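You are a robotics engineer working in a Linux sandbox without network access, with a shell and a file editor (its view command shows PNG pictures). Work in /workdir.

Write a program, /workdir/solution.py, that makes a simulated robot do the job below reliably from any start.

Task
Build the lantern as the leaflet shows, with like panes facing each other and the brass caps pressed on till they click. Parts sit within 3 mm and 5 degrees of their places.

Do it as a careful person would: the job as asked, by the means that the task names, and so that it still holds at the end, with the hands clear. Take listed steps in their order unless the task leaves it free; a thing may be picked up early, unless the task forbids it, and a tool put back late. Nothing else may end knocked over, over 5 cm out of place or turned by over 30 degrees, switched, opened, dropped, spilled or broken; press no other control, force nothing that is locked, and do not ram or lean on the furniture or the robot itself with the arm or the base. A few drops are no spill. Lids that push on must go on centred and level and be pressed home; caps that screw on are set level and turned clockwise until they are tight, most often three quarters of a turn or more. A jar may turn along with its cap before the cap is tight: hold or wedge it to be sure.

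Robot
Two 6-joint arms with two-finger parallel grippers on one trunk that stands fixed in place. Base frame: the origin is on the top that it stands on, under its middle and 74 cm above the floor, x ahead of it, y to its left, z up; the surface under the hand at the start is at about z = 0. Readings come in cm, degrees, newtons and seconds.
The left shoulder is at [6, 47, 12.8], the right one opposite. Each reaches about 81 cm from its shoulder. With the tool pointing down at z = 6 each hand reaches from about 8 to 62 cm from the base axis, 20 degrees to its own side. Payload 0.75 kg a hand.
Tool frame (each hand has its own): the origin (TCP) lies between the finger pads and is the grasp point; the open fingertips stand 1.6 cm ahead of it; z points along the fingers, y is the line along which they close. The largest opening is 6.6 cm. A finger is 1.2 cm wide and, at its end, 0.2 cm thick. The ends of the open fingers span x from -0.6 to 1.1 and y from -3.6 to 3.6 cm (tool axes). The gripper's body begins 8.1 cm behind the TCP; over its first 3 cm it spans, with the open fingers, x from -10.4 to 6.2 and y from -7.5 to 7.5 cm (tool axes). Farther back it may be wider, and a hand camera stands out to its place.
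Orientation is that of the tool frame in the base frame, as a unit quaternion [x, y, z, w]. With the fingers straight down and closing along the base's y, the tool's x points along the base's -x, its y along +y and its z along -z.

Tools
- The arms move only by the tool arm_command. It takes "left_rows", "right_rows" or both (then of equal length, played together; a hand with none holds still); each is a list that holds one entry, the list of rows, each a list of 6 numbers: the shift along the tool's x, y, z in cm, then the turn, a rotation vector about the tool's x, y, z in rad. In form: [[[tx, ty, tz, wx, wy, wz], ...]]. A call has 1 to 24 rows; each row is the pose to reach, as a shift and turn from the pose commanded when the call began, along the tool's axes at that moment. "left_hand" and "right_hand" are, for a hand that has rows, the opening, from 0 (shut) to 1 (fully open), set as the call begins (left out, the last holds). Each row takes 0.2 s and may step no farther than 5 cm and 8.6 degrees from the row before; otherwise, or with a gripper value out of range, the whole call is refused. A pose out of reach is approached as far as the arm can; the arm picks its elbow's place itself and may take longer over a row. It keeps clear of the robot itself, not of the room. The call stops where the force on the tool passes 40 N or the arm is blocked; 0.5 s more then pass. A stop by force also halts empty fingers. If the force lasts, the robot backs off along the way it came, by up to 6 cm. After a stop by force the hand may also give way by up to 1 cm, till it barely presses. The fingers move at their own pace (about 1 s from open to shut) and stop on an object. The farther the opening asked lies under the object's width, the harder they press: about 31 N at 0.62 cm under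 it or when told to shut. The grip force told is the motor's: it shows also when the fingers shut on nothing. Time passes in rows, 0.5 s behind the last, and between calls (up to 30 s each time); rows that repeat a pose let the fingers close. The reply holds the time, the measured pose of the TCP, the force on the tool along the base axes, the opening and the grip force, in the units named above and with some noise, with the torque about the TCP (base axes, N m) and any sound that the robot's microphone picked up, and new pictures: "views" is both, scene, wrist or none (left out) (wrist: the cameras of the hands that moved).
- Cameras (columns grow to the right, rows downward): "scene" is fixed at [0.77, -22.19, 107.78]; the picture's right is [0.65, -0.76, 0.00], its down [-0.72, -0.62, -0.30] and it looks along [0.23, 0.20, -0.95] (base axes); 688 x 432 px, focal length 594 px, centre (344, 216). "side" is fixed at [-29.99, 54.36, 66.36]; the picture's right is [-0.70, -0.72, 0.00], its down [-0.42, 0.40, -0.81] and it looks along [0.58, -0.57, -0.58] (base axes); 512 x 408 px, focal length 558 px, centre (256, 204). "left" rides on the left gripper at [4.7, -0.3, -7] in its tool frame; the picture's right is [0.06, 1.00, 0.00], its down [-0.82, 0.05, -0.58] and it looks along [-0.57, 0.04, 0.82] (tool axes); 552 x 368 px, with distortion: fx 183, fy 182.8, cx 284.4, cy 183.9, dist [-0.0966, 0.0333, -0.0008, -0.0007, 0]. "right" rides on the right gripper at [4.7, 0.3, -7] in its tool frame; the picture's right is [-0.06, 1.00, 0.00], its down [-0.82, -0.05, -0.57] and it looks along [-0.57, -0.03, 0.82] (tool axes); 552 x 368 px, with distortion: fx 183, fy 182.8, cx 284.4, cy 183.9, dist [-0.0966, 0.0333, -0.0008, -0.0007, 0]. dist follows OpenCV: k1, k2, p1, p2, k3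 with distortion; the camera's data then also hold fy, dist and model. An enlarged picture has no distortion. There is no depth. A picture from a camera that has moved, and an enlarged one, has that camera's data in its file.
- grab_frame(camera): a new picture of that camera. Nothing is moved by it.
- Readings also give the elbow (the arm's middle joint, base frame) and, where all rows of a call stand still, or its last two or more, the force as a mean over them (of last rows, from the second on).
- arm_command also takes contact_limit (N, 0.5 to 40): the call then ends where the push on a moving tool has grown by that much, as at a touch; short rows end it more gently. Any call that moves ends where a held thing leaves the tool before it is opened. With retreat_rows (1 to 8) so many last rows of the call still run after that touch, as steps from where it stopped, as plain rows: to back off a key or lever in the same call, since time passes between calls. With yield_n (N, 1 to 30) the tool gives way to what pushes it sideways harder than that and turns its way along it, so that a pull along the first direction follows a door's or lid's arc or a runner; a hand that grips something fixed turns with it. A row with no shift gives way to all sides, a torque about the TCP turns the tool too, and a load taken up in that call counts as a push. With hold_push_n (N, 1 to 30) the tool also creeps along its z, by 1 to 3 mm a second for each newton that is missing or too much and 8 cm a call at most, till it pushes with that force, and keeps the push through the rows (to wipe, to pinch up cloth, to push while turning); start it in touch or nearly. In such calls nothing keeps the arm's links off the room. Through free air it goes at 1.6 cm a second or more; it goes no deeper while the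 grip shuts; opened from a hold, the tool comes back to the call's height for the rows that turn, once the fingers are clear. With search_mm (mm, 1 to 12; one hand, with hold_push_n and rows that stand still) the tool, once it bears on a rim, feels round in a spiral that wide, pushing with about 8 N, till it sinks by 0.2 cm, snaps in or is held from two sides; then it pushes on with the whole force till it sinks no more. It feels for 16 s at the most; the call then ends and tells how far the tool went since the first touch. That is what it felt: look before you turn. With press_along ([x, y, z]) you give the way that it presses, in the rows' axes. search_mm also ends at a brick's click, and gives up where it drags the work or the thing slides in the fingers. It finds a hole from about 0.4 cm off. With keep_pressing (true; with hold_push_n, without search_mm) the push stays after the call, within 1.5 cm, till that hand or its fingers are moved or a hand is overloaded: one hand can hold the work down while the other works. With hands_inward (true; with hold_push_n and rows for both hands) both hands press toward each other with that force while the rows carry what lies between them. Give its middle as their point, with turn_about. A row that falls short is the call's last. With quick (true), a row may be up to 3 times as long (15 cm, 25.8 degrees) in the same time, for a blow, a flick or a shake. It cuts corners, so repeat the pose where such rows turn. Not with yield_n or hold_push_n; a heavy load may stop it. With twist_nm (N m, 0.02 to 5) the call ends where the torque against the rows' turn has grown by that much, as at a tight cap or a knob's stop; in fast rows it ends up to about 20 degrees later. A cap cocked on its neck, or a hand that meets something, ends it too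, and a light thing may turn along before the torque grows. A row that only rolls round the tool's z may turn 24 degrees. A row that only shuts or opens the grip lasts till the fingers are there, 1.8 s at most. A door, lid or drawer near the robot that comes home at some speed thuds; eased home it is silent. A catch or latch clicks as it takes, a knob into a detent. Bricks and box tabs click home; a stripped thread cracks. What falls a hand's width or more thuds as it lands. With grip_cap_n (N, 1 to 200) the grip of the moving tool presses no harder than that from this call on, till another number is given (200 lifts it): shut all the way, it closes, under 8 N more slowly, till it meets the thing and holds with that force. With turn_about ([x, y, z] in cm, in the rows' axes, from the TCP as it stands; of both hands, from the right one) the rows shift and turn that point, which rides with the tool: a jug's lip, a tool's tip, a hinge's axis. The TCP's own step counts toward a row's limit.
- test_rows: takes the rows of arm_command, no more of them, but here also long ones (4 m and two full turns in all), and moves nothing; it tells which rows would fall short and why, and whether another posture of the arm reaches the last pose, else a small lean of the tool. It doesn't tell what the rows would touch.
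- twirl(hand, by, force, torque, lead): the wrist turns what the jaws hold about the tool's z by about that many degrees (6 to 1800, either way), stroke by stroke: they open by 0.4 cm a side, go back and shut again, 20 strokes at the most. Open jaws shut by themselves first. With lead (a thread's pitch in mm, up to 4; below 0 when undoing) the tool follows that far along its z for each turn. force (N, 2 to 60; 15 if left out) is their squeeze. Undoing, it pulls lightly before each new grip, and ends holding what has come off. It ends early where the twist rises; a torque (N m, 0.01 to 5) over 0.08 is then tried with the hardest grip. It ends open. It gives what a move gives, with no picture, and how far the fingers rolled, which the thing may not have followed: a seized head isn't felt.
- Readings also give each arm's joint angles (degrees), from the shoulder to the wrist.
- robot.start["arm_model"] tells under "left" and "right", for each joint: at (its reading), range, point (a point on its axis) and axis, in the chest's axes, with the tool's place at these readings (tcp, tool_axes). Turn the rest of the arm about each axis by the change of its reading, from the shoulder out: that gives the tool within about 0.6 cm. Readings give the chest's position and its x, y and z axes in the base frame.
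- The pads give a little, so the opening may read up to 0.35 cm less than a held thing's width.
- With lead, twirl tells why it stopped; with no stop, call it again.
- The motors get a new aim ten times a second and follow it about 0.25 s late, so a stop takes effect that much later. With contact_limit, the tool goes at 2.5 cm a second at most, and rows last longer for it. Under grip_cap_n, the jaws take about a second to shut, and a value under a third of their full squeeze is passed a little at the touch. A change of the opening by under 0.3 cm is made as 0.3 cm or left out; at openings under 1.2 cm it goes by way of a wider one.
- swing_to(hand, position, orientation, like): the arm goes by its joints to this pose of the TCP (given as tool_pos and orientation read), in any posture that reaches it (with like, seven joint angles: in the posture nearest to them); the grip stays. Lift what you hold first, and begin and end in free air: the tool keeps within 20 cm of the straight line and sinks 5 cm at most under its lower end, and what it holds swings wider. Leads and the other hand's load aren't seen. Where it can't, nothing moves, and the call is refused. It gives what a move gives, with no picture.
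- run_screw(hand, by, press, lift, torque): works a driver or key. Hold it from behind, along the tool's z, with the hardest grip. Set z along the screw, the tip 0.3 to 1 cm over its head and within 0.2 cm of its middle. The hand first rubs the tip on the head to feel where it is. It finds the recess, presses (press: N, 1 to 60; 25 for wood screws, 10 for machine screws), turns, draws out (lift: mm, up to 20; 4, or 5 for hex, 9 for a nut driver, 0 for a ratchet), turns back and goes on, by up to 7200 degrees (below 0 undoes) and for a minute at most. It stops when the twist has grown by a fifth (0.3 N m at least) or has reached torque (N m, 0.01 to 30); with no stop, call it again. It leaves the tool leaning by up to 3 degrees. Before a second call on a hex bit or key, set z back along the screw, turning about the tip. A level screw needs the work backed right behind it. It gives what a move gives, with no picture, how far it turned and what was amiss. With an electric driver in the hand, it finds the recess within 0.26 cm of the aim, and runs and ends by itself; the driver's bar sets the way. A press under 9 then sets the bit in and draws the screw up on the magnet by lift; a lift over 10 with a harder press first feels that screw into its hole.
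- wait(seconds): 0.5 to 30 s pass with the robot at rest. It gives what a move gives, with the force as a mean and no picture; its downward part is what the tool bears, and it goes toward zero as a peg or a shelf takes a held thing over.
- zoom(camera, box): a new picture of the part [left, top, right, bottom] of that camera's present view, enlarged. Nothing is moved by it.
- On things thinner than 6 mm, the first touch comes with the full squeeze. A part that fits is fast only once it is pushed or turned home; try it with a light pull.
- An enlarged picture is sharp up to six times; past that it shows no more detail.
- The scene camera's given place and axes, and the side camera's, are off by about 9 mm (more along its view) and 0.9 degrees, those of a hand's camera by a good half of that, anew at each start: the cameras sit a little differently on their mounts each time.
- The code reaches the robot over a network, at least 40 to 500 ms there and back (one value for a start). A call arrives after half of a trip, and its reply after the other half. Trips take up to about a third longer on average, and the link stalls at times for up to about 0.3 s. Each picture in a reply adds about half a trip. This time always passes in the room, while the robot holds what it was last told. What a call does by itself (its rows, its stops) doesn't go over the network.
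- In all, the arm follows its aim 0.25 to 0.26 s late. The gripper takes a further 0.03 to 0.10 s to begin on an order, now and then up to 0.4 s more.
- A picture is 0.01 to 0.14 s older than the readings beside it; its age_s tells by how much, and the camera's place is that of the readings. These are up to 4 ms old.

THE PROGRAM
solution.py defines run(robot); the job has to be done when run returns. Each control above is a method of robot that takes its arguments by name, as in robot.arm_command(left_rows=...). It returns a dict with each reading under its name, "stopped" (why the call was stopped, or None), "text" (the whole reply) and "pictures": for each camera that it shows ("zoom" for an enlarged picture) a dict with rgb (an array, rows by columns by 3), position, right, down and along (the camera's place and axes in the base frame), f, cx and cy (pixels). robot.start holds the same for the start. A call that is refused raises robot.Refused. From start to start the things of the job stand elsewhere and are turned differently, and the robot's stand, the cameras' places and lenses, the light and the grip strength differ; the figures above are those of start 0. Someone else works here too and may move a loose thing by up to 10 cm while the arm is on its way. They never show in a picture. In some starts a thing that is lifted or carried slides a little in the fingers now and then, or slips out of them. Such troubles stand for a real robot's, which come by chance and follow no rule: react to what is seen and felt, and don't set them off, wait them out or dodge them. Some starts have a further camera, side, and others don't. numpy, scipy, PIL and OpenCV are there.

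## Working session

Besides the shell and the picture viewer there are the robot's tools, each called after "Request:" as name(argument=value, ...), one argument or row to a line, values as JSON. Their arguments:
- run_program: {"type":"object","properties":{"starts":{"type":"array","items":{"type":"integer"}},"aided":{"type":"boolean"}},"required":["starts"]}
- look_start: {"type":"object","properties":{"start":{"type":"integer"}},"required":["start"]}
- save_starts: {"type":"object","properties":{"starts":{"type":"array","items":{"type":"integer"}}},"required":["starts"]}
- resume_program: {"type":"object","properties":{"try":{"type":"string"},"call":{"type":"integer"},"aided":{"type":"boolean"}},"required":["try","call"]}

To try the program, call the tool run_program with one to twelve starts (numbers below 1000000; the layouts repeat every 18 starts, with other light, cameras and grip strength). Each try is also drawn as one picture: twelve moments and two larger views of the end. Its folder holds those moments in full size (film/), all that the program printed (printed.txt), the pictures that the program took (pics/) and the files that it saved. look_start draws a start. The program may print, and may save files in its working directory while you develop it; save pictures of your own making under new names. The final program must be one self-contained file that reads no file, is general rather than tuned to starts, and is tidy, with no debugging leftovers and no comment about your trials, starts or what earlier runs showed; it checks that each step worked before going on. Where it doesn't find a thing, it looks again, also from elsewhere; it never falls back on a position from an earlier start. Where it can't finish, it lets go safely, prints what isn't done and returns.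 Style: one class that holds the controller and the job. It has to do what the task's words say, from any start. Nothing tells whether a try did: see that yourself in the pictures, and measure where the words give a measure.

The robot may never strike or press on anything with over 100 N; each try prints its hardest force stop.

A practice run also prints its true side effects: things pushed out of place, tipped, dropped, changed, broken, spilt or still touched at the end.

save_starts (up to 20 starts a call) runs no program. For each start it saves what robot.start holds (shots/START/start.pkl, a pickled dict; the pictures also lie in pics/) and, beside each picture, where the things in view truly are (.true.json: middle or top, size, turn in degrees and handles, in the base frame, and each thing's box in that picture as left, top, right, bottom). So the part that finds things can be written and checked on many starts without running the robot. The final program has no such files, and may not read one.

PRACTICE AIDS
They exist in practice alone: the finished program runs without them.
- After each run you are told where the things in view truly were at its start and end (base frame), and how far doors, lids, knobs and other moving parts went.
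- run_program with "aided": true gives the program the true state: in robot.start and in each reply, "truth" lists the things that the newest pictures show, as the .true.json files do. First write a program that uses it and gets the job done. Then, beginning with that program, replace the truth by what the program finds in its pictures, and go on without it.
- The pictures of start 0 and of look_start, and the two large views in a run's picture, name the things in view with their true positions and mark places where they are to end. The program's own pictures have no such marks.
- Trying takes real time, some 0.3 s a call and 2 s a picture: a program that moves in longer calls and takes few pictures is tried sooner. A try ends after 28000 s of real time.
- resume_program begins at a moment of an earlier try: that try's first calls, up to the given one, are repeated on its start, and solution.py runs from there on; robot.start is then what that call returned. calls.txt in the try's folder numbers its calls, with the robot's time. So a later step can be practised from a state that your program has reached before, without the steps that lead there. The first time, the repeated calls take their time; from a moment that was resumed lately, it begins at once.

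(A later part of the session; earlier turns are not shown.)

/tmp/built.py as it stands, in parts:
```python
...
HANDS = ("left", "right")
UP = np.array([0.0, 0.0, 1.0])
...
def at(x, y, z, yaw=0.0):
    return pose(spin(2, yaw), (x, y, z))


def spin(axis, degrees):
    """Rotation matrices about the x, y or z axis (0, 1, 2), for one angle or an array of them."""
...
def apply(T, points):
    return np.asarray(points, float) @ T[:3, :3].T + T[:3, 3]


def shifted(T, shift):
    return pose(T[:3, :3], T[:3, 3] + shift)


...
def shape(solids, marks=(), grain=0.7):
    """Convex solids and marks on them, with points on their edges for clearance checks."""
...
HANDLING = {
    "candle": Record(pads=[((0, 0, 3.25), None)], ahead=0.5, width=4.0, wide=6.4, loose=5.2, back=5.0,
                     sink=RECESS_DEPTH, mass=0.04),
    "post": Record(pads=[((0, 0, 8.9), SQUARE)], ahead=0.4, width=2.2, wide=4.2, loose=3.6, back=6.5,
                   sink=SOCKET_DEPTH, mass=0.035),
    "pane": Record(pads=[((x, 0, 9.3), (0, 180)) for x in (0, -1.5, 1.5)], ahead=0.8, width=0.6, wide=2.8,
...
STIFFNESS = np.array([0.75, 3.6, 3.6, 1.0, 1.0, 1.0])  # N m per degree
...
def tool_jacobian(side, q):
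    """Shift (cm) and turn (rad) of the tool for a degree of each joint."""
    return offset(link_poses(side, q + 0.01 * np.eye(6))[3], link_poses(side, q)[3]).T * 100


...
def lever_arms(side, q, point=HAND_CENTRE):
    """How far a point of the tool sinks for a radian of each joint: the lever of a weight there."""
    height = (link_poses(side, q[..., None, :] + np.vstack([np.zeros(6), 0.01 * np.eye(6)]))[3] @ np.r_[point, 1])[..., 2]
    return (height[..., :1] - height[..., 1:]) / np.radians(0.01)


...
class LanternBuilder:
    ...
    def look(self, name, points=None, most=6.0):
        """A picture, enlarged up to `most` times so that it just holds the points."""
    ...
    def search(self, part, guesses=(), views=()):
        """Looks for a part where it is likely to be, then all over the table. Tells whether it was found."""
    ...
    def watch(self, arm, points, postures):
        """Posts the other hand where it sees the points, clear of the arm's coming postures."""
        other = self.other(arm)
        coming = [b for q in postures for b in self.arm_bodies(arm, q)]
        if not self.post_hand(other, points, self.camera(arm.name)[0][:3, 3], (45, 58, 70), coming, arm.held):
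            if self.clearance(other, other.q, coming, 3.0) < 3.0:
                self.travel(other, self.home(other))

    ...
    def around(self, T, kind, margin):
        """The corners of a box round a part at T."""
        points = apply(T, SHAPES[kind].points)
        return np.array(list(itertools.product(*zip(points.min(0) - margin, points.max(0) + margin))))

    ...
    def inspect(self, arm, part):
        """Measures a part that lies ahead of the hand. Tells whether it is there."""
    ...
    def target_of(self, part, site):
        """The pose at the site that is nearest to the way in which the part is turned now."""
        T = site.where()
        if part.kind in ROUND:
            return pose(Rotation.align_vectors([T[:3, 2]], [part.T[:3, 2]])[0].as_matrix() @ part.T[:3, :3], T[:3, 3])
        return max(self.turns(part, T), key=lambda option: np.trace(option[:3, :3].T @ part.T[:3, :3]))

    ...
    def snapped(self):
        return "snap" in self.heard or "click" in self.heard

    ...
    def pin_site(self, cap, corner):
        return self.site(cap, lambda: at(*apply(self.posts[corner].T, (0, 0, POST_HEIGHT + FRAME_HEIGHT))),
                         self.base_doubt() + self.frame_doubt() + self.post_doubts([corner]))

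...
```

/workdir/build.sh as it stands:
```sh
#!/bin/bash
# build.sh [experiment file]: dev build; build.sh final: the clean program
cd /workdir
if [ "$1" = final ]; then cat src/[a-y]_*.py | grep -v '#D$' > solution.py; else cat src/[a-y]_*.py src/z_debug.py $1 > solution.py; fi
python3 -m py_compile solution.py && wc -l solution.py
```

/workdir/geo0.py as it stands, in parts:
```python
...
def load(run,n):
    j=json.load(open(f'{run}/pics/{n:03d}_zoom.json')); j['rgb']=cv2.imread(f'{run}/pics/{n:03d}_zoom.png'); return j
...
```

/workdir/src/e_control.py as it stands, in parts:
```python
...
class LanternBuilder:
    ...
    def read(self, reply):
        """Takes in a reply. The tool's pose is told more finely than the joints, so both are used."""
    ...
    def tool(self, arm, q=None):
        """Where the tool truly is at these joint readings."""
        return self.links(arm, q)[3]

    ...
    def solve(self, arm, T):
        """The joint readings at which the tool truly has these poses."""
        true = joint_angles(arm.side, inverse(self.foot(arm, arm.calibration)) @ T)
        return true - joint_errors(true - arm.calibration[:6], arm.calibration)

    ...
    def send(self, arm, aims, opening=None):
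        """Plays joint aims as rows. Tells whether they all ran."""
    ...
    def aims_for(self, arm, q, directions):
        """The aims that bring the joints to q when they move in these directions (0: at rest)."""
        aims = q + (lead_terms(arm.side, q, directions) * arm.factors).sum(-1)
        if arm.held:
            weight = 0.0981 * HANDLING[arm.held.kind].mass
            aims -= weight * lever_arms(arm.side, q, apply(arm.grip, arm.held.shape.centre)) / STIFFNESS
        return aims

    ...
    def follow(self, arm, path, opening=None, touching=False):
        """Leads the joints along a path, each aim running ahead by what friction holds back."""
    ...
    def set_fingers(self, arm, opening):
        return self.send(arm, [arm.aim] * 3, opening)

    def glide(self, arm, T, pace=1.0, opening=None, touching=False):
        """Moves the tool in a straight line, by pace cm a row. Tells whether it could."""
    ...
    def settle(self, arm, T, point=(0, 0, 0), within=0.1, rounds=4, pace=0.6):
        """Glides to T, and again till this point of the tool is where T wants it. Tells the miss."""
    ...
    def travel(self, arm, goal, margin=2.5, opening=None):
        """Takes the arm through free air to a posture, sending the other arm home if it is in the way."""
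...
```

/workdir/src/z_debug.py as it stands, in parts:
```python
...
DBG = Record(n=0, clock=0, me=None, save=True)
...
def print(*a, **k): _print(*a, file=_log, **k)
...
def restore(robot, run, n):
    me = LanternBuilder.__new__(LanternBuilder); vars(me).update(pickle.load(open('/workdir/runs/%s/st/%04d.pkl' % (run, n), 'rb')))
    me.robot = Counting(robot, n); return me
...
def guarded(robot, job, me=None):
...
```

```bash
cd /workdir; cat runs/023_start201/log.txt | sed -E 's/ +/ /g' | cut -c1-170
```

```text
right [ 0.12 -0.23 -0.97]
 <travel> t=0..1034 cpu 0.1 -> True
 [1] t=1034 right 0.66/409 d0.14 | cap 0.73/35 [ 0.01 -0. -0.01 0.07 -0.26 -0.01]
 inspect cap 0.73 0.96
 <settle> t=1034..1037 cpu 0.0 -> 0.015838832441199407
w 1.69
pull 1 [-0.03 -0.02 0.27] [-10.7 -17.1 -7.1] 1.69
pull 2 [ 0.06 -0.12 0.4 ] [ 8.1 13.7 1.9] 1.69
pull 3 [-0.03 -0.09 0.44] [ 1.8 3.7 -1.9] 1.69
pull 4 [-0.01 -0.14 0.45] [-5.4 -9. -5.5] 1.69
pull 5 [ 0.01 -0.08 0.94] [-10.6 -17. -6.6] 1.69
pull 6 [-0.05 -0.12 0.94] [ -8.7 -14.9 -7.3] 1.69
pull 7 [-0.1 -0.09 1.13] [-10. -14.6 -8.3] 1.69
pull 8 [-0.04 -0.04 1.53] [-11.3 -16.7 -8.7] 1.69
STATE 642 t=1049
```

```bash
cd /workdir; python3 - <<'EOF'
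import glob,re,pickle,sys
exec(open('mock.py').read())
for d in sorted(glob.glob('runs/018_*')+glob.glob('runs/021_*')):
    L=open(d+'/log.txt').read().split('\n')
    st=sorted(glob.glob(d+'/st/*.pkl')); order=[]
    for f in st:
        s=pickle.load(open(f,'rb'))
        for c in s['caps']:
            if c.placed:
                k=tuple(np.sign(c.T[:2,3]).astype(int))
                if k not in order: order.append(k)
    out=[];lvl=None;n=0
    for l in L:
        if l.startswith('FIT cap'): lvl=0; stops=0
        m=re.match(r'\s+press (\d+)',l)
        if m: lvl=int(m[1])
        if 'passed its limit' in l and lvl: stops+=1
        if 'snap' in l and '!!' in l: out.append('%d%s'%(lvl,'!'*stops))
    print(d[5:], ' '.join('%+d%+d:%-5s'%(*k,o) for k,o in zip(order,out+['none']*4)))
EOF
```

```text
018_start110 -1+1:12    -1-1:0     +1-1:12    +1+1:18   
018_start114 -1+1:0     +1-1:12    -1-1:12    +1+1:12!! 
018_start115 -1-1:0     -1+1:12    +1-1:0     +1+1:12   
018_start116 +1-1:12    -1-1:0     -1+1:6     +1+1:6    
018_start117 -1-1:6     +1-1:12    -1+1:6     +1+1:18   
018_start119 -1-1:12    +1-1:6     -1+1:12    +1+1:24!  
018_start120 -1+1:6     +1-1:0     -1-1:0     +1+1:24!  
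018_start121 +1-1:0     -1-1:0     -1+1:0     +1+1:0    
018_start122 -1-1:12    -1+1:6     +1-1:12    +1+1:18!  
018_start123 -1-1:0     +1-1:12    -1+1:0     +1+1:6    
018_start124 -1-1:12    -1+1:12    +1-1:12    +1+1:12!  
018_start125 -1-1:12    +1-1:12    -1+1:12    +1+1:0    
021_start200 -1-1:0     -1+1:12    +1-1:9     +1+1:12   
021_start201 +1-1:0     -1+1:0     -1-1:0     +1+1:none 
021_start202 -1-1:6     +1-1:6     -1+1:9     +1+1:9    
021_start203 -1+1:0     +1-1:0     -1-1:6     +1+1:12   
021_start204 +1-1:12    -1+1:9     -1-1:9     +1+1:9!!  
021_start205 +1-1:9     -1-1:6     -1+1:12    +1+1:6    
```

```bash
cd /workdir; cat > x8.py <<'EOF'
def tell(me, cap, arm, tag):
    v = me.look('scene', me.around(cap.T, 'cap', 5))
    o = np.array([33.5, -8, 0])
    print(tag, 'F', arm.force, 'tool', me.tool(arm)[:3, 3], [(t['name'].split()[-1], (np.array(t['centre']) - o).round(2).tolist(), t['tilt']) for t in DBG.truth or [] if np.linalg.norm(np.array(t['centre'])[:2] - o[:2] - (5, 5)) < 2 or 'frame' in t['name']])
    return v
def job(me):
    cap = min(me.caps, key=lambda c: np.linalg.norm(c.T[:2, 3] - (5, 5))); site = me.pin_site(cap, (1, 1))
    cap.misses = []
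    dome = Record(kind="dome", T=cap.T, misses=cap.misses)
    plan = me.plan(dome, [cap.T], 0); arm, handling = plan.arm, HANDLING["dome"]
    print(arm.name, plan.grasp[:3, :3])
    me.travel(arm, me.solve(arm, cap.T @ plan.grasp @ at(0, 0, -handling.back)), 2.0, handling.wide)
    over, tip = me.target_of(cap, site) @ plan.grasp, (0, 0, handling.ahead)
    me.settle(arm, over, tip, 0.08)
    me.watch(arm, apply(cap.T, cap.shape.points[::5]), [arm.q])
    ims = []
    def pic():
        ims.append(np.hstack([me.look(n, me.around(cap.T, 'cap', 1.5)).rgb for n in HANDS]))
    tell(me, cap, arm, 'over'); pic()
    me.glide(arm, shifted(over, -0.7 * UP), 0.2, touching=True)
    levers = lever_arms(arm.side, arm.q, tip) / 100; print('levers', levers, 'q', arm.q)
    rest = me.aims_for(arm, arm.q, np.sign(levers)); q0 = arm.q
    tell(me, cap, arm, 'touch')
    for force in range(6, 22, 3):
        me.send(arm, rest + np.outer(force - np.array([2, 1, 0]), levers / STIFFNESS))
        tell(me, cap, arm, force); print('   dq', arm.q - q0, 'aim-q', arm.aim - arm.q)
        if force in (12, 21): pic()
    cv2.imwrite('press.png', np.vstack(ims)[:, :, ::-1])
    me.glide(arm, shifted(me.tool(arm), 1.0 * UP), 0.5, touching=True); tell(me, cap, arm, 'off')
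def run(robot): guarded(robot, job, restore(robot, '021_start201', 628))
EOF
./build.sh x8.py
```

```text
1973 solution.py
```

Request:
resume_program(
  try="021_start201",
  call=628,
  aided=true,
)

```text
start 201: the program ran to its end; ended at 1049 s after 27 calls; force stops 1, the hardest at 40 N; side effects: none; picture: runs/024_start201/film.png
truly, at the start (base frame, cm): battery candle middle [15.1, -25.4, 3.0], turned 6.0 degrees; grooved post middle [42.0, 28.0, 8.8], turned -90.0 degrees; grooved post middle [42.0, 21.5, 8.8], turned -90.0 degrees; grooved post middle [42.0, 15.0, 8.8], turned -90.0 degrees; grooved post middle [42.0, 8.5, 8.8], turned -90.0 degrees; orange resin pane middle [41.0, -24.5, 6.6], turned 0.0 degrees; teal resin pane middle [41.0, -30.7, 6.6], turned 0.0 degrees; orange resin pane middle [41.0, -36.9, 6.6], turned 0.0 degrees; teal resin pane middle [41.0, -43.1, 6.6], turned 0.0 degrees; lantern top frame middle [28.0, 20.0, 3.0], turned -90.0 degrees; lantern lid middle [23.5, -35.4, 3.5], turned -80.0 degrees; brass cap middle [47.3, -17.1, 2.4], turned 148.0 degrees; brass cap middle [42.9, -53.4, 0.9], turned -2.0 degrees; brass cap middle [21.8, -8.3, 2.4], turned 104.0 degrees; brass cap middle [50.2, -33.7, 1.0], turned -104.0 degrees; red t-shirt middle [61.8, 32.7, 3.1], its own corners (two of the hem, then the upper outer ends) [[69.5, 33.4, 0.1], [62.3, 32.4, 0.1], [56.7, 42.8, 0.1], [67.2, 25.2, 0.1]], the middle of its top edge [53.3, 35.1, 0.5], 20% lying open
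truly, at the end (base frame, cm): battery candle middle [33.5, -8.0, 5.5], turned 22.0 degrees; grooved post middle [38.5, -13.0, 9.8], turned 90.0 degrees; grooved post middle [28.5, -3.0, 9.8], turned -90.0 degrees; grooved post middle [38.5, -3.0, 9.8], turned 180.0 degrees; grooved post middle [28.5, -13.0, 9.8], turned 0.0 degrees; orange resin pane middle [33.5, -3.0, 9.4], turned 0.0 degrees; teal resin pane middle [38.5, -8.0, 9.4], turned 90.0 degrees; orange resin pane middle [33.6, -13.0, 9.4], turned 0.0 degrees; teal resin pane middle [28.6, -7.9, 9.4], turned 90.0 degrees; lantern top frame middle [33.5, -8.1, 15.4], turned 90.0 degrees; lantern lid middle [23.5, -35.4, 3.5], turned -80.0 degrees; brass cap middle [28.6, -3.0, 17.2], turned -17.0 degrees; brass cap middle [38.6, -3.0, 17.2], turned -134.0 degrees; brass cap middle [28.5, -13.0, 17.2], turned -29.0 degrees; brass cap middle [38.5, -13.0, 17.2], turned -89.0 degrees; lantern base middle [33.5, -8.0, 2.9], turned -90.0 degrees
[] snaps 0 cpu 2
```

```bash
cd /workdir; cat runs/024_start201/log.txt | sed -E 's/ +/ /g' | cut -c1-230
```

```text
right [[-0.67 0.72 0.18]
 [ 0.7 0.69 -0.19]
 [-0.26 0. -0.97]]
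 <travel> t=0..1032 cpu 0.0 -> True
 <settle> t=1032..1035 cpu 0.0 -> 0.06897681109471984
 <post_hand> t=1035..1035 cpu 0.3 -> True
over F [3.1 5.5 4.8] tool [ 4.77 4.72 20.27] [('post', [5.0, 5.0, 9.8], 0), ('frame', [0.0, 0.0, 15.4], 0), ('cap', [5.1, 5.0, 17.2], 0)]
levers [0. 0.55 0.35 0.03 0.05 0. ] q [56.32 28.28 56.39 -7.06 80.99 31.91]
touch F [12.8 17. 7.4] tool [ 4.75 4.64 19.86] [('post', [5.0, 5.0, 9.8], 0), ('frame', [0.0, 0.0, 15.4], 0), ('cap', [5.1, 5.0, 17.2], 0)]
6 F [ 5.4 8.4 16.9] tool [ 4.58 4.63 19.74] [('post', [5.1, 5.0, 9.8], 0), ('frame', [0.0, 0.0, 15.4], 0), ('cap', [5.0, 5.0, 17.2], 6)]
 dq [ 0.09 -0.08 0.32 0.16 0.01 -0. ] aim-q [-0.11 0.66 0.26 -0.04 0.42 0.17]
9 F [ 0.8 2.9 15.1] tool [ 4.58 4.55 19.71] [('post', [5.0, 5.0, 9.8], 0), ('frame', [0.0, 0.0, 15.4], 0), ('cap', [5.0, 4.9, 17.2], 7)]
 dq [ 0.11 -0.27 0.71 -0.04 -0.2 0.29] aim-q [-0.14 1.3 0.16 0.23 0.79 -0.13]
12 F [-1.8 -3.1 15.8] tool [ 4.5 4.47 19.73] [('post', [5.0, 5.0, 9.8], 0), ('frame', [0.0, -0.1, 15.4], 0), ('cap', [4.9, 4.9, 17.2], 9)]
 dq [ 0.11 -0.39 0.81 0.04 0.01 0.22] aim-q [-0.14 1.87 0.35 0.23 0.74 -0.05]
15 F [ 0.2 0.8 21.5] tool [ 4.47 4.45 19.73] [('post', [5.0, 5.0, 9.8], 0), ('frame', [0.0, -0.1, 15.4], 0), ('cap', [4.9, 4.9, 17.2], 9)]
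 dq [ 0.11 -0.39 0.81 0.06 0.1 0.22] aim-q [-0.14 2.33 0.65 0.29 0.81 -0.05]
18 F [ 6.1 9.3 31. ] tool [ 4.48 4.46 19.71] [('post', [5.0, 5.0, 9.8], 0), ('frame', [0.0, -0.1, 15.4], 0), ('cap', [4.9, 4.9, 17.2], 9)]
 dq [ 0.11 -0.39 0.84 0.07 0.04 0.22] aim-q [-0.14 2.78 0.91 0.36 1.04 -0.05]
 !! t=1046 stopped in row 3 (right hand): the force on the tool passed its limit at 40 N (the readings are from after the stop); the commanded pose is now the measured one ['stopped in row 3 (right hand): the force on the tool pas
21 F [ 7.9 12.3 6.4] tool [ 4.55 4.49 19.87] [('post', [5.0, 5.0, 9.8], 0), ('frame', [0.0, -0.1, 15.4], 0), ('cap', [5.1, 5.0, 17.2], 0)]
 dq [ 0.09 -0.48 0.74 -0.01 -0.07 0.21] aim-q [-0.02 -1.55 -0.34 -0.1 0.04 0.17]
off F [ -9.9 -14.2 -7.6] tool [ 4.53 4.42 20.9 ] [('post', [5.0, 5.0, 9.8], 0), ('frame', [0.0, -0.1, 15.4], 0), ('cap', [5.1, 5.0, 17.2], 0)]
STATE 655 t=1049
```

View /workdir/runs/024_start201/press.png

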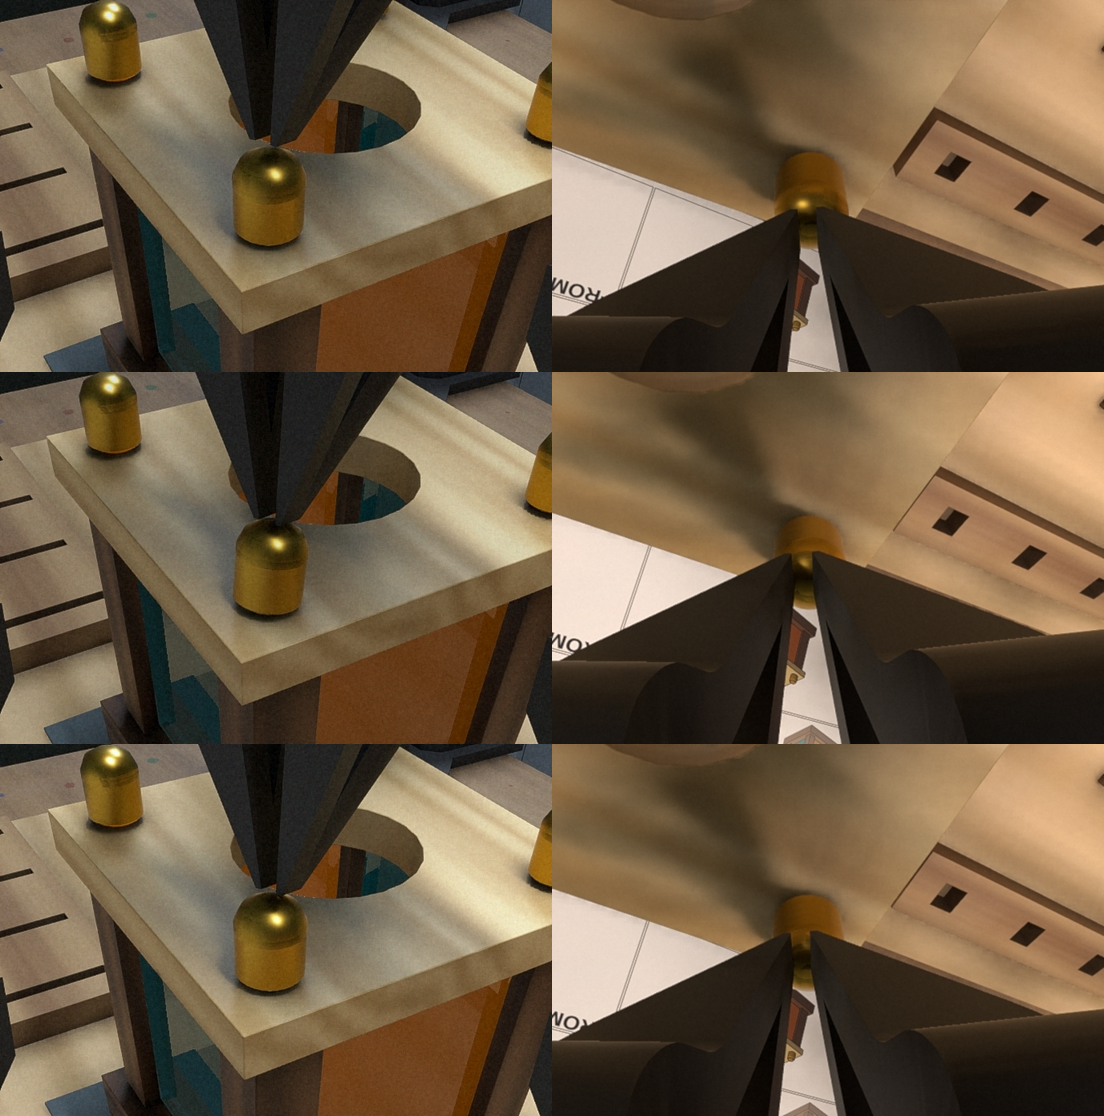

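```bash
cd /workdir; cat > x8.py <<'EOF'
def tell(me, cap, arm, tag):
    v = me.look('scene', me.around(cap.T, 'cap', 5))
    o = np.array([33.5, -8, 0])
    print(tag, 'F', arm.force, 'tool', me.tool(arm)[:3, 3], [(t['name'].split()[-1], (np.array(t['centre']) - o).round(2).tolist(), t['tilt']) for t in DBG.truth or [] if np.linalg.norm(np.array(t['centre'])[:2] - o[:2] - (5, 5)) < 2 or 'frame' in t['name']])
    return v
def job(me):
    cap = min(me.caps, key=lambda c: np.linalg.norm(c.T[:2, 3] - (5, 5))); site = me.pin_site(cap, (1, 1))
    cap.misses = []
    plan = me.plan(cap, [cap.T], 0)
    arm = plan.arm; G = plan.grasp; print(arm.name, G[:3, :3])
    me.travel(arm, me.solve(arm, cap.T @ G @ at(0, 0, -3.5)), opening=3.8)
    me.inspect(arm, cap); me.settle(arm, cap.T @ G); me.set_fingers(arm, 0); print('w', arm.width)
    tip = (0, 0, 1.0)
    tell(me, cap, arm, 'shut')
    levers = lever_arms(arm.side, arm.q, tip) / 100; print('levers', levers, 'q', arm.q)
    rest = me.aims_for(arm, arm.q, np.sign(levers)); q0 = arm.q
    for force in range(0, 22, 3):
        ok = me.send(arm, rest + np.outer(force - np.array([2, 1, 0]), levers / STIFFNESS))
        tell(me, cap, arm, force); print('   dq', arm.q - q0, 'aim-q', arm.aim - arm.q)
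        if me.snapped() or not ok: break
    me.follow(arm, [arm.q], touching=True); tell(me, cap, arm, 'rest')
    me.set_fingers(arm, 3.0); tell(me, cap, arm, 'open')
    me.glide(arm, me.tool(arm) @ at(0, 0, -3)); tell(me, cap, arm, 'off')
def run(robot): guarded(robot, job, restore(robot, '021_start201', 628))
EOF
./build.sh x8.py
```

```text
1967 solution.py
```

Request:
resume_program(
  try="021_start201",
  call=628,
  aided=true,
)

```text
start 201: the program ran to its end; ended at 1053 s after 26 calls; force stops 1, the hardest at 40 N; side effects: none; picture: runs/025_start201/film.png
truly, at the start (base frame, cm): battery candle middle [15.1, -25.4, 3.0], turned 6.0 degrees; grooved post middle [42.0, 28.0, 8.8], turned -90.0 degrees; grooved post middle [42.0, 21.5, 8.8], turned -90.0 degrees; grooved post middle [42.0, 15.0, 8.8], turned -90.0 degrees; grooved post middle [42.0, 8.5, 8.8], turned -90.0 degrees; orange resin pane middle [41.0, -24.5, 6.6], turned 0.0 degrees; teal resin pane middle [41.0, -30.7, 6.6], turned 0.0 degrees; orange resin pane middle [41.0, -36.9, 6.6], turned 0.0 degrees; teal resin pane middle [41.0, -43.1, 6.6], turned 0.0 degrees; lantern top frame middle [28.0, 20.0, 3.0], turned -90.0 degrees; lantern lid middle [23.5, -35.4, 3.5], turned -80.0 degrees; brass cap middle [47.3, -17.1, 2.4], turned 148.0 degrees; brass cap middle [42.9, -53.4, 0.9], turned -2.0 degrees; brass cap middle [21.8, -8.3, 2.4], turned 104.0 degrees; brass cap middle [50.2, -33.7, 1.0], turned -104.0 degrees; red t-shirt middle [61.8, 32.7, 3.1], its own corners (two of the hem, then the upper outer ends) [[69.5, 33.4, 0.1], [62.3, 32.4, 0.1], [56.7, 42.8, 0.1], [67.2, 25.2, 0.1]], the middle of its top edge [53.3, 35.1, 0.5],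 20% lying open
truly, at the end (base frame, cm): battery candle middle [33.5, -8.0, 5.5], turned 22.0 degrees; grooved post middle [38.5, -13.0, 9.8], turned 90.0 degrees; grooved post middle [28.5, -3.0, 9.8], turned -90.0 degrees; grooved post middle [38.5, -3.0, 9.8], turned -179.0 degrees; grooved post middle [28.5, -13.0, 9.8], turned 0.0 degrees; orange resin pane middle [33.5, -3.0, 9.4], turned -1.0 degrees; teal resin pane middle [38.5, -8.0, 9.4], turned 90.0 degrees; orange resin pane middle [33.5, -13.0, 9.4], turned 0.0 degrees; teal resin pane middle [28.5, -8.0, 9.4], turned 90.0 degrees; lantern top frame middle [33.5, -8.0, 15.4], turned 90.0 degrees; lantern lid middle [23.5, -35.4, 3.5], turned -80.0 degrees; brass cap middle [28.5, -3.0, 17.2], turned -16.0 degrees; brass cap middle [38.5, -3.0, 17.2], turned -134.0 degrees; brass cap middle [28.5, -13.0, 17.2], turned -29.0 degrees; brass cap middle [38.5, -13.1, 17.2], turned -89.0 degrees; lantern base middle [33.5, -8.0, 2.9], turned -90.0 degrees
[] snaps 0 cpu 3
```

```bash
cd /workdir; cat runs/025_start201/log.txt | sed -E 's/ +/ /g' | cut -c1-230
```

```text
right [[-0.46 0.88 0.12]
 [ 0.85 0.48 -0.23]
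 [-0.26 0. -0.97]]
 <travel> t=0..1034 cpu 0.0 -> True
 [1] t=1034 right 0.66/413 d0.14 | cap 0.74/35 [ 0.01 -0. -0.01 0. -0.19 -0.01]
 truth cap [ 5.1 5. 17.2] yaw -136.0 tilt 0 | est [ 5.11 4.94 17.28] yaw 74.9 tilt 0.2
 inspect cap 0.74 0.96
 <settle> t=1034..1036 cpu 0.0 -> 0.08221525761946555
w 1.66
shut F [-10.4 -14.9 0.3] tool [ 4.79 4.84 17.98] [('post', [5.0, 5.0, 9.8], 0), ('frame', [0.0, -0.1, 15.4], 0), ('cap', [5.1, 4.9, 17.2], 0)]
levers [0. 0.55 0.34 0.04 0.04 0. ] q [ 57.7 31.31 54.8 -10.6 82.91 48.22]
0 F [0.6 1.3 6.4] tool [ 4.82 4.9 17.96] [('post', [5.1, 5.0, 9.8], 0), ('frame', [0.0, 0.0, 15.4], 0), ('cap', [5.1, 5.0, 17.2], 0)]
 dq [ 0. -0.05 0.16 -0.02 -0.34 -0.02] aim-q [-0.03 -0.2 -0.12 -0.07 0.55 0.18]
3 F [ 8. 13.2 16.6] tool [ 4.78 4.81 17.98] [('post', [5.0, 5.0, 9.8], 0), ('frame', [0.0, -0.1, 15.4], 0), ('cap', [5.1, 4.9, 17.2], 0)]
 dq [ 0.03 -0.05 0.09 -0.1 -0. 0.29] aim-q [-0.06 0.25 0.22 0.13 0.32 -0.14]
6 F [ 0.9 0.7 10.7] tool [ 4.76 4.81 17.98] [('post', [5.0, 5.0, 9.8], 0), ('frame', [0.0, -0.1, 15.4], 0), ('cap', [5.0, 4.9, 17.2], 0)]
 dq [ 0.05 -0.12 0.22 -0.12 -0.09 0.3 ] aim-q [-0.08 0.77 0.38 0.26 0.53 -0.15]
9 F [ 0.3 1.9 14.8] tool [ 4.74 4.77 17.97] [('post', [5.0, 4.9, 9.8], 1), ('frame', [0.0, -0.2, 15.4], 0), ('cap', [5.0, 4.8, 17.2], 0)]
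 dq [ 0.04 -0.25 0.46 -0.11 -0.22 0.27] aim-q [-0.07 1.36 0.42 0.36 0.78 -0.11]
12 F [ 7.4 12.7 24.9] tool [ 4.72 4.77 17.96] [('post', [5.0, 4.9, 9.8], 1), ('frame', [0.0, -0.2, 15.4], 0), ('cap', [5.0, 4.8, 17.2], 0)]
 dq [ 0.06 -0.25 0.48 -0.13 -0.21 0.28] aim-q [-0.09 1.82 0.69 0.49 0.89 -0.12]
15 F [ 2.5 4.8 24.2] tool [ 4.73 4.77 17.94] [('post', [5.0, 4.9, 9.8], 1), ('frame', [0.0, -0.2, 15.4], 0), ('cap', [5.0, 4.8, 17.2], 0)]
 dq [ 0.05 -0.25 0.51 -0.1 -0.24 0.27] aim-q [-0.08 2.27 0.94 0.58 1.03 -0.12]
 !! t=1048 stopped in row 3 (right hand): the force on the tool passed its limit at 40 N (the readings are from after the stop); the commanded pose is now the measured one ['stopped in row 3 (right hand): the force on the tool pas
18 F [4. 7.1 2.9] tool [ 4.7 4.72 18.07] [('post', [5.0, 4.9, 9.8], 1), ('frame', [0.0, -0.1, 15.4], 0), ('cap', [5.0, 4.8, 17.2], 0)]
 dq [ 0.02 -0.34 0.39 -0.06 0. 0.12] aim-q [-0.03 -1.46 -0.18 -0.19 -0.19 0.3 ]
rest F [10.2 17. 9.8] tool [ 4.72 4.78 17.97] [('post', [5.0, 4.9, 9.8], 0), ('frame', [0.0, 0.0, 15.4], 0), ('cap', [5.0, 4.9, 17.2], 0)]
open F [-2.2 -3.7 -4.2] tool [ 4.77 4.53 18.02] [('post', [5.0, 5.0, 9.8], 0), ('frame', [0.0, 0.0, 15.4], 0), ('cap', [5.0, 5.0, 17.2], 0)]
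off F [-0.2 -1.5 -7.5] tool [ 4.14 4.24 20.99] [('post', [5.0, 5.0, 9.8], 0), ('frame', [0.0, 0.0, 15.4], 0), ('cap', [5.0, 5.0, 17.2], 0)]
STATE 654 t=1053
```

```bash
cd /workdir; python3 - <<'EOF'
import glob,re,numpy as np
for d in sorted(glob.glob('runs/018_*')+glob.glob('runs/021_*')):
    out=[];sn=False
    for l in open(d+'/log.txt'):
        if l.startswith('FIT cap'): sn=False; out.append('|'); cap=True
        if l.startswith('FIT') and not l.startswith('FIT cap'): cap=False
        if not cap if out else True: continue
        if 'snap' in l and '!!' in l: sn=True
        m=re.match(r'\s+down \[(.*?)\] \[(.*?)\]',l)
        if m: out.append('d%.2f F%2.0f'%(float(m[1].split()[2]),float(m[2].split()[2])))
        m=re.match(r'\s+sits cap \S+ \[(.*)\]',l)
        if m: out.append('%s%.2f'%('S' if sn else 'u',float(m[1].split()[2])))
    print(d[14:],' '.join(out))
EOF
```

```text
110 | d0.21 F11 u0.24 | d0.17 F16 S0.19 | d0.18 F15 u0.22 | d0.20 F12 u0.19
114 | d0.19 F18 S0.20 | d0.24 F18 u0.24 | d0.23 F 6 u0.19 | d0.12 F11 u0.17 u0.15 u0.13
115 | d0.22 F14 S0.23 | d0.19 F16 u0.24 | d0.19 F11 S0.22 | d0.18 F 3 u0.15
116 | d0.16 F12 u0.18 | | d0.23 F 6 S0.21 | d0.21 F 5 u0.23 | d0.14 F-2 u0.14
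117 | d0.21 F15 u0.22 | d0.24 F10 u0.24 | d0.22 F12 u0.23 | d0.17 F 9 u0.15
119 | d0.24 F 7 u0.24 | d0.22 F 7 u0.20 | d0.18 F 9 u0.19 | | d0.21 F 8 u0.20
120 | d0.22 F14 u0.22 | d0.23 F15 S0.25 | d0.17 F 5 S0.15 | d0.19 F12 u0.20
121 | d0.22 F17 S0.21 | d0.16 F17 S0.17 | d0.18 F 8 S0.19 | d0.16 F 9 S0.15
122 | d0.21 F17 u0.24 | d0.22 F17 u0.24 | d0.15 F13 u0.22 | d0.18 F12 u0.19
123 | d0.23 F19 S0.25 | d0.25 F10 u0.25 | d0.24 F10 S0.22 | | | d0.20 F 7 u0.04
124 | d0.21 F12 u0.23 | d0.18 F 5 u0.19 | d0.13 F 8 u0.21 | d0.24 F 7 u0.21 u0.21
125 | d0.22 F16 u0.22 | | d0.20 F-2 u0.18 | d0.19 F 8 u0.20 | | d0.16 F 3 u0.18
200 | d0.19 F17 S0.21 | d0.20 F 9 u0.21 | d0.23 F13 u0.25 | d0.19 F 2 u0.17
201 | d0.24 F 2 S0.21 | d0.19 F13 S0.18 | d0.17 F12 S0.18 | d0.14 F 3 u0.14 u0.15 u0.16 u0.17 u0.16
202 | d0.21 F17 u0.21 | d0.24 F18 u0.22 | d0.20 F-2 u0.20 | d0.17 F12 u0.18
203 | d0.19 F18 S0.20 | d0.20 F10 u0.23 | d0.14 F19 u0.18 | d0.23 F 6 u0.21
204 | d0.22 F 5 u0.19 | d0.18 F13 u0.18 | d0.13 F17 u0.19 | d0.19 F 5 u0.18 u0.17 u0.17
205 | d0.15 F17 u0.21 | d0.15 F11 u0.21 | d0.16 F14 u0.20 | d0.21 F14 u0.22
```

```bash
cd /workdir; python3 - <<'EOF'
import glob,re,numpy as np
for d in sorted(glob.glob('runs/018_*')+glob.glob('runs/021_*')):
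    C=[l.split() for l in open(d+'/calls.txt') if l[0].isdigit()]; out=[]
    last=''
    for l in open(d+'/log.txt'):
        if 'snap' in l and '!!' in l and ('put>' in last):
            t=float(re.search(r't=(\d+)',l)[1]); k=[i for i,c in enumerate(C) if abs(float(c[1])-t)<=0.5 and c[3]!='zoom']
            out.append([min(j for j in range(1,9) if C[i-j][3]=='zoom') for i in k])
        last=l
    print(d[14:],out,end='; ')
EOF
grep -h 'passed its limit' runs/018_start119/log.txt runs/018_start120/log.txt | cut -c1-700
```

```text
110 [[2]]; 114 [[2]]; 115 [[2], [2]]; 116 [[2]]; 117 []; 119 []; 120 [[2], [2]]; 121 [[2], [2], [2], [2]]; 122 []; 123 [[2], [2]]; 124 []; 125 []; 200 [[2]]; 201 [[2], [2], [2]]; 202 []; 203 [[2]]; 204 []; 205 [];   !! t=975 stopped in row 3 (left hand): the force on the tool passed its limit at 40 N (the readings are from after the stop); the commanded pose is now the measured one ['heard: snap', 'stopped in row 3 (left hand): the force on the tool passed its limit at 40 N (the readings are from after the stop); the commanded pose is now the measured one']
  !! t=1070 stopped in row 3 (left hand): the force on the tool passed its limit at 40 N (the readings are from after the stop); the commanded pose is now the measured one ['heard: snap', 'stopped in row 3 (left hand): the force on the tool passed its limit at 40 N (the readings are from after the stop); the commanded pose is now the measured one']
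```

```bash
cd /workdir; cat > x8.py <<'EOF'
def tell(me, cap, arm, tag):
    v = me.look('scene', me.around(cap.T, 'cap', 5))
    o = np.array([33.5, -8, 0])
    print(tag, 'F', arm.force, 'tool', me.tool(arm)[:3, 3], [(t['name'].split()[-1], (np.array(t['centre']) - o).round(2).tolist(), t['tilt']) for t in DBG.truth or [] if np.linalg.norm(np.array(t['centre'])[:2] - o[:2] - (5, 5)) < 2 or 'frame' in t['name']])
    return v
def job(me):
    cap = min(me.caps, key=lambda c: np.linalg.norm(c.T[:2, 3] - (5, 5))); site = me.pin_site(cap, (1, 1))
    cap.misses = []
    plan = me.plan(cap, [cap.T], 0)
    arm = plan.arm; G = plan.grasp; print(arm.name, G[:3, :3])
    me.travel(arm, me.solve(arm, cap.T @ G @ at(0, 0, -3.5)), opening=3.8)
    me.inspect(arm, cap); me.settle(arm, cap.T @ G); me.set_fingers(arm, 0); print('w', arm.width)
    tip = (0, 0, 1.0)
    tell(me, cap, arm, 'shut')
    J = tool_jacobian(arm.side, arm.q); lever = me.tool(arm)[:3, 2] * 1.0
    L = (J[:3] + np.cross(J[3:].T, lever).T) / np.radians(1) / 100
    rest = me.aims_for(arm, arm.q, np.sign(-L[2])); q0 = arm.q
    def push(F): return rest + np.array(F) @ L / STIFFNESS
    me.send(arm, push([(0, 0, -f) for f in (3, 6, 9, 12)])); tell(me, cap, arm, 12)
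    for r in (2, 4):
        for a in range(0, 360, 90):
            if me.snapped(): break
            F = spin(2, a + 45) @ (r, 0, -12)
            ok = me.send(arm, push([F] * 3)); tell(me, cap, arm, F)
    me.follow(arm, [arm.q], touching=True); tell(me, cap, arm, 'rest')
    me.set_fingers(arm, 3.0); tell(me, cap, arm, 'open')
    me.glide(arm, me.tool(arm) @ at(0, 0, -3)); tell(me, cap, arm, 'off')
def run(robot): guarded(robot, job, restore(robot, '021_start201', 628))
EOF
./build.sh x8.py
```

```text
1971 solution.py
```

Request:
resume_program(
  try="021_start201",
  call=628,
  aided=true,
)

```text
start 201: the program ran to its end; ended at 1045 s after 14 calls; force stops 0; side effects: none; picture: runs/026_start201/film.png
truly, at the start (base frame, cm): battery candle middle [15.1, -25.4, 3.0], turned 6.0 degrees; grooved post middle [42.0, 28.0, 8.8], turned -90.0 degrees; grooved post middle [42.0, 21.5, 8.8], turned -90.0 degrees; grooved post middle [42.0, 15.0, 8.8], turned -90.0 degrees; grooved post middle [42.0, 8.5, 8.8], turned -90.0 degrees; orange resin pane middle [41.0, -24.5, 6.6], turned 0.0 degrees; teal resin pane middle [41.0, -30.7, 6.6], turned 0.0 degrees; orange resin pane middle [41.0, -36.9, 6.6], turned 0.0 degrees; teal resin pane middle [41.0, -43.1, 6.6], turned 0.0 degrees; lantern top frame middle [28.0, 20.0, 3.0], turned -90.0 degrees; lantern lid middle [23.5, -35.4, 3.5], turned -80.0 degrees; brass cap middle [47.3, -17.1, 2.4], turned 148.0 degrees; brass cap middle [42.9, -53.4, 0.9], turned -2.0 degrees; brass cap middle [21.8, -8.3, 2.4], turned 104.0 degrees; brass cap middle [50.2, -33.7, 1.0], turned -104.0 degrees; red t-shirt middle [61.8, 32.7, 3.1], its own corners (two of the hem, then the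 upper outer ends) [[69.5, 33.4, 0.1], [62.3, 32.4, 0.1], [56.7, 42.8, 0.1], [67.2, 25.2, 0.1]], the middle of its top edge [53.3, 35.1, 0.5], 20% lying open
truly, at the end (base frame, cm): battery candle middle [33.5, -8.0, 5.5], turned 22.0 degrees; grooved post middle [38.5, -13.0, 9.8], turned 90.0 degrees; grooved post middle [28.5, -3.0, 9.8], turned -90.0 degrees; grooved post middle [38.5, -3.0, 9.8], turned -180.0 degrees; grooved post middle [28.5, -13.0, 9.8], turned 0.0 degrees; orange resin pane middle [33.5, -3.0, 9.4], turned -1.0 degrees; teal resin pane middle [38.5, -8.1, 9.4], turned 90.0 degrees; orange resin pane middle [33.6, -13.0, 9.4], turned 0.0 degrees; teal resin pane middle [28.5, -8.0, 9.4], turned 90.0 degrees; lantern top frame middle [33.5, -8.0, 15.4], turned 90.0 degrees; lantern lid middle [23.5, -35.4, 3.5], turned -80.0 degrees; brass cap middle [28.6, -3.0, 17.2], turned -17.0 degrees; brass cap middle [38.5, -3.1, 17.1], turned -134.0 degrees; brass cap middle [28.5, -13.0, 17.2], turned -29.0 degrees; brass cap middle [38.5, -13.0, 17.2], turned -89.0 degrees; lantern base middle [33.5, -8.0, 2.9], turned -90.0 degrees
[] snaps 1 cpu 2
```

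```bash
cd /workdir; tail -n +9 runs/026_start201/log.txt | sed -E 's/ +/ /g' | cut -c1-200
```

```text
w 1.69
shut F [4.7 9.4 1.1] tool [ 4.85 4.88 18.36] [('post', [5.0, 5.0, 9.8], 0), ('frame', [0.0, 0.0, 15.4], 0), ('cap', [5.1, 5.0, 17.3], 0)]
 !! t=1040 None ['heard: snap']
12 F [ 9.5 15.2 25.8] tool [ 4.67 4.66 18. ] [('post', [5.0, 4.9, 9.8], 1), ('frame', [0.0, -0.2, 15.4], 0), ('cap', [4.9, 4.7, 17.1], 1)]
rest F [5. 6.3 0.2] tool [ 4.67 4.63 18.03] [('post', [5.0, 4.9, 9.8], 1), ('frame', [0.0, -0.2, 15.4], 0), ('cap', [4.9, 4.7, 17.1], 1)]
open F [2.7 4.8 1.2] tool [ 4.64 4.6 18. ] [('post', [5.0, 5.0, 9.8], 0), ('frame', [0.0, 0.0, 15.4], 0), ('cap', [5.0, 4.9, 17.1], 0)]
off F [-0.4 -1.4 -7.3] tool [ 3.91 4.25 21.02] [('post', [5.0, 5.0, 9.8], 0), ('frame', [0.0, 0.0, 15.4], 0), ('cap', [5.0, 4.9, 17.1], 0)]
STATE 642 t=1044
```

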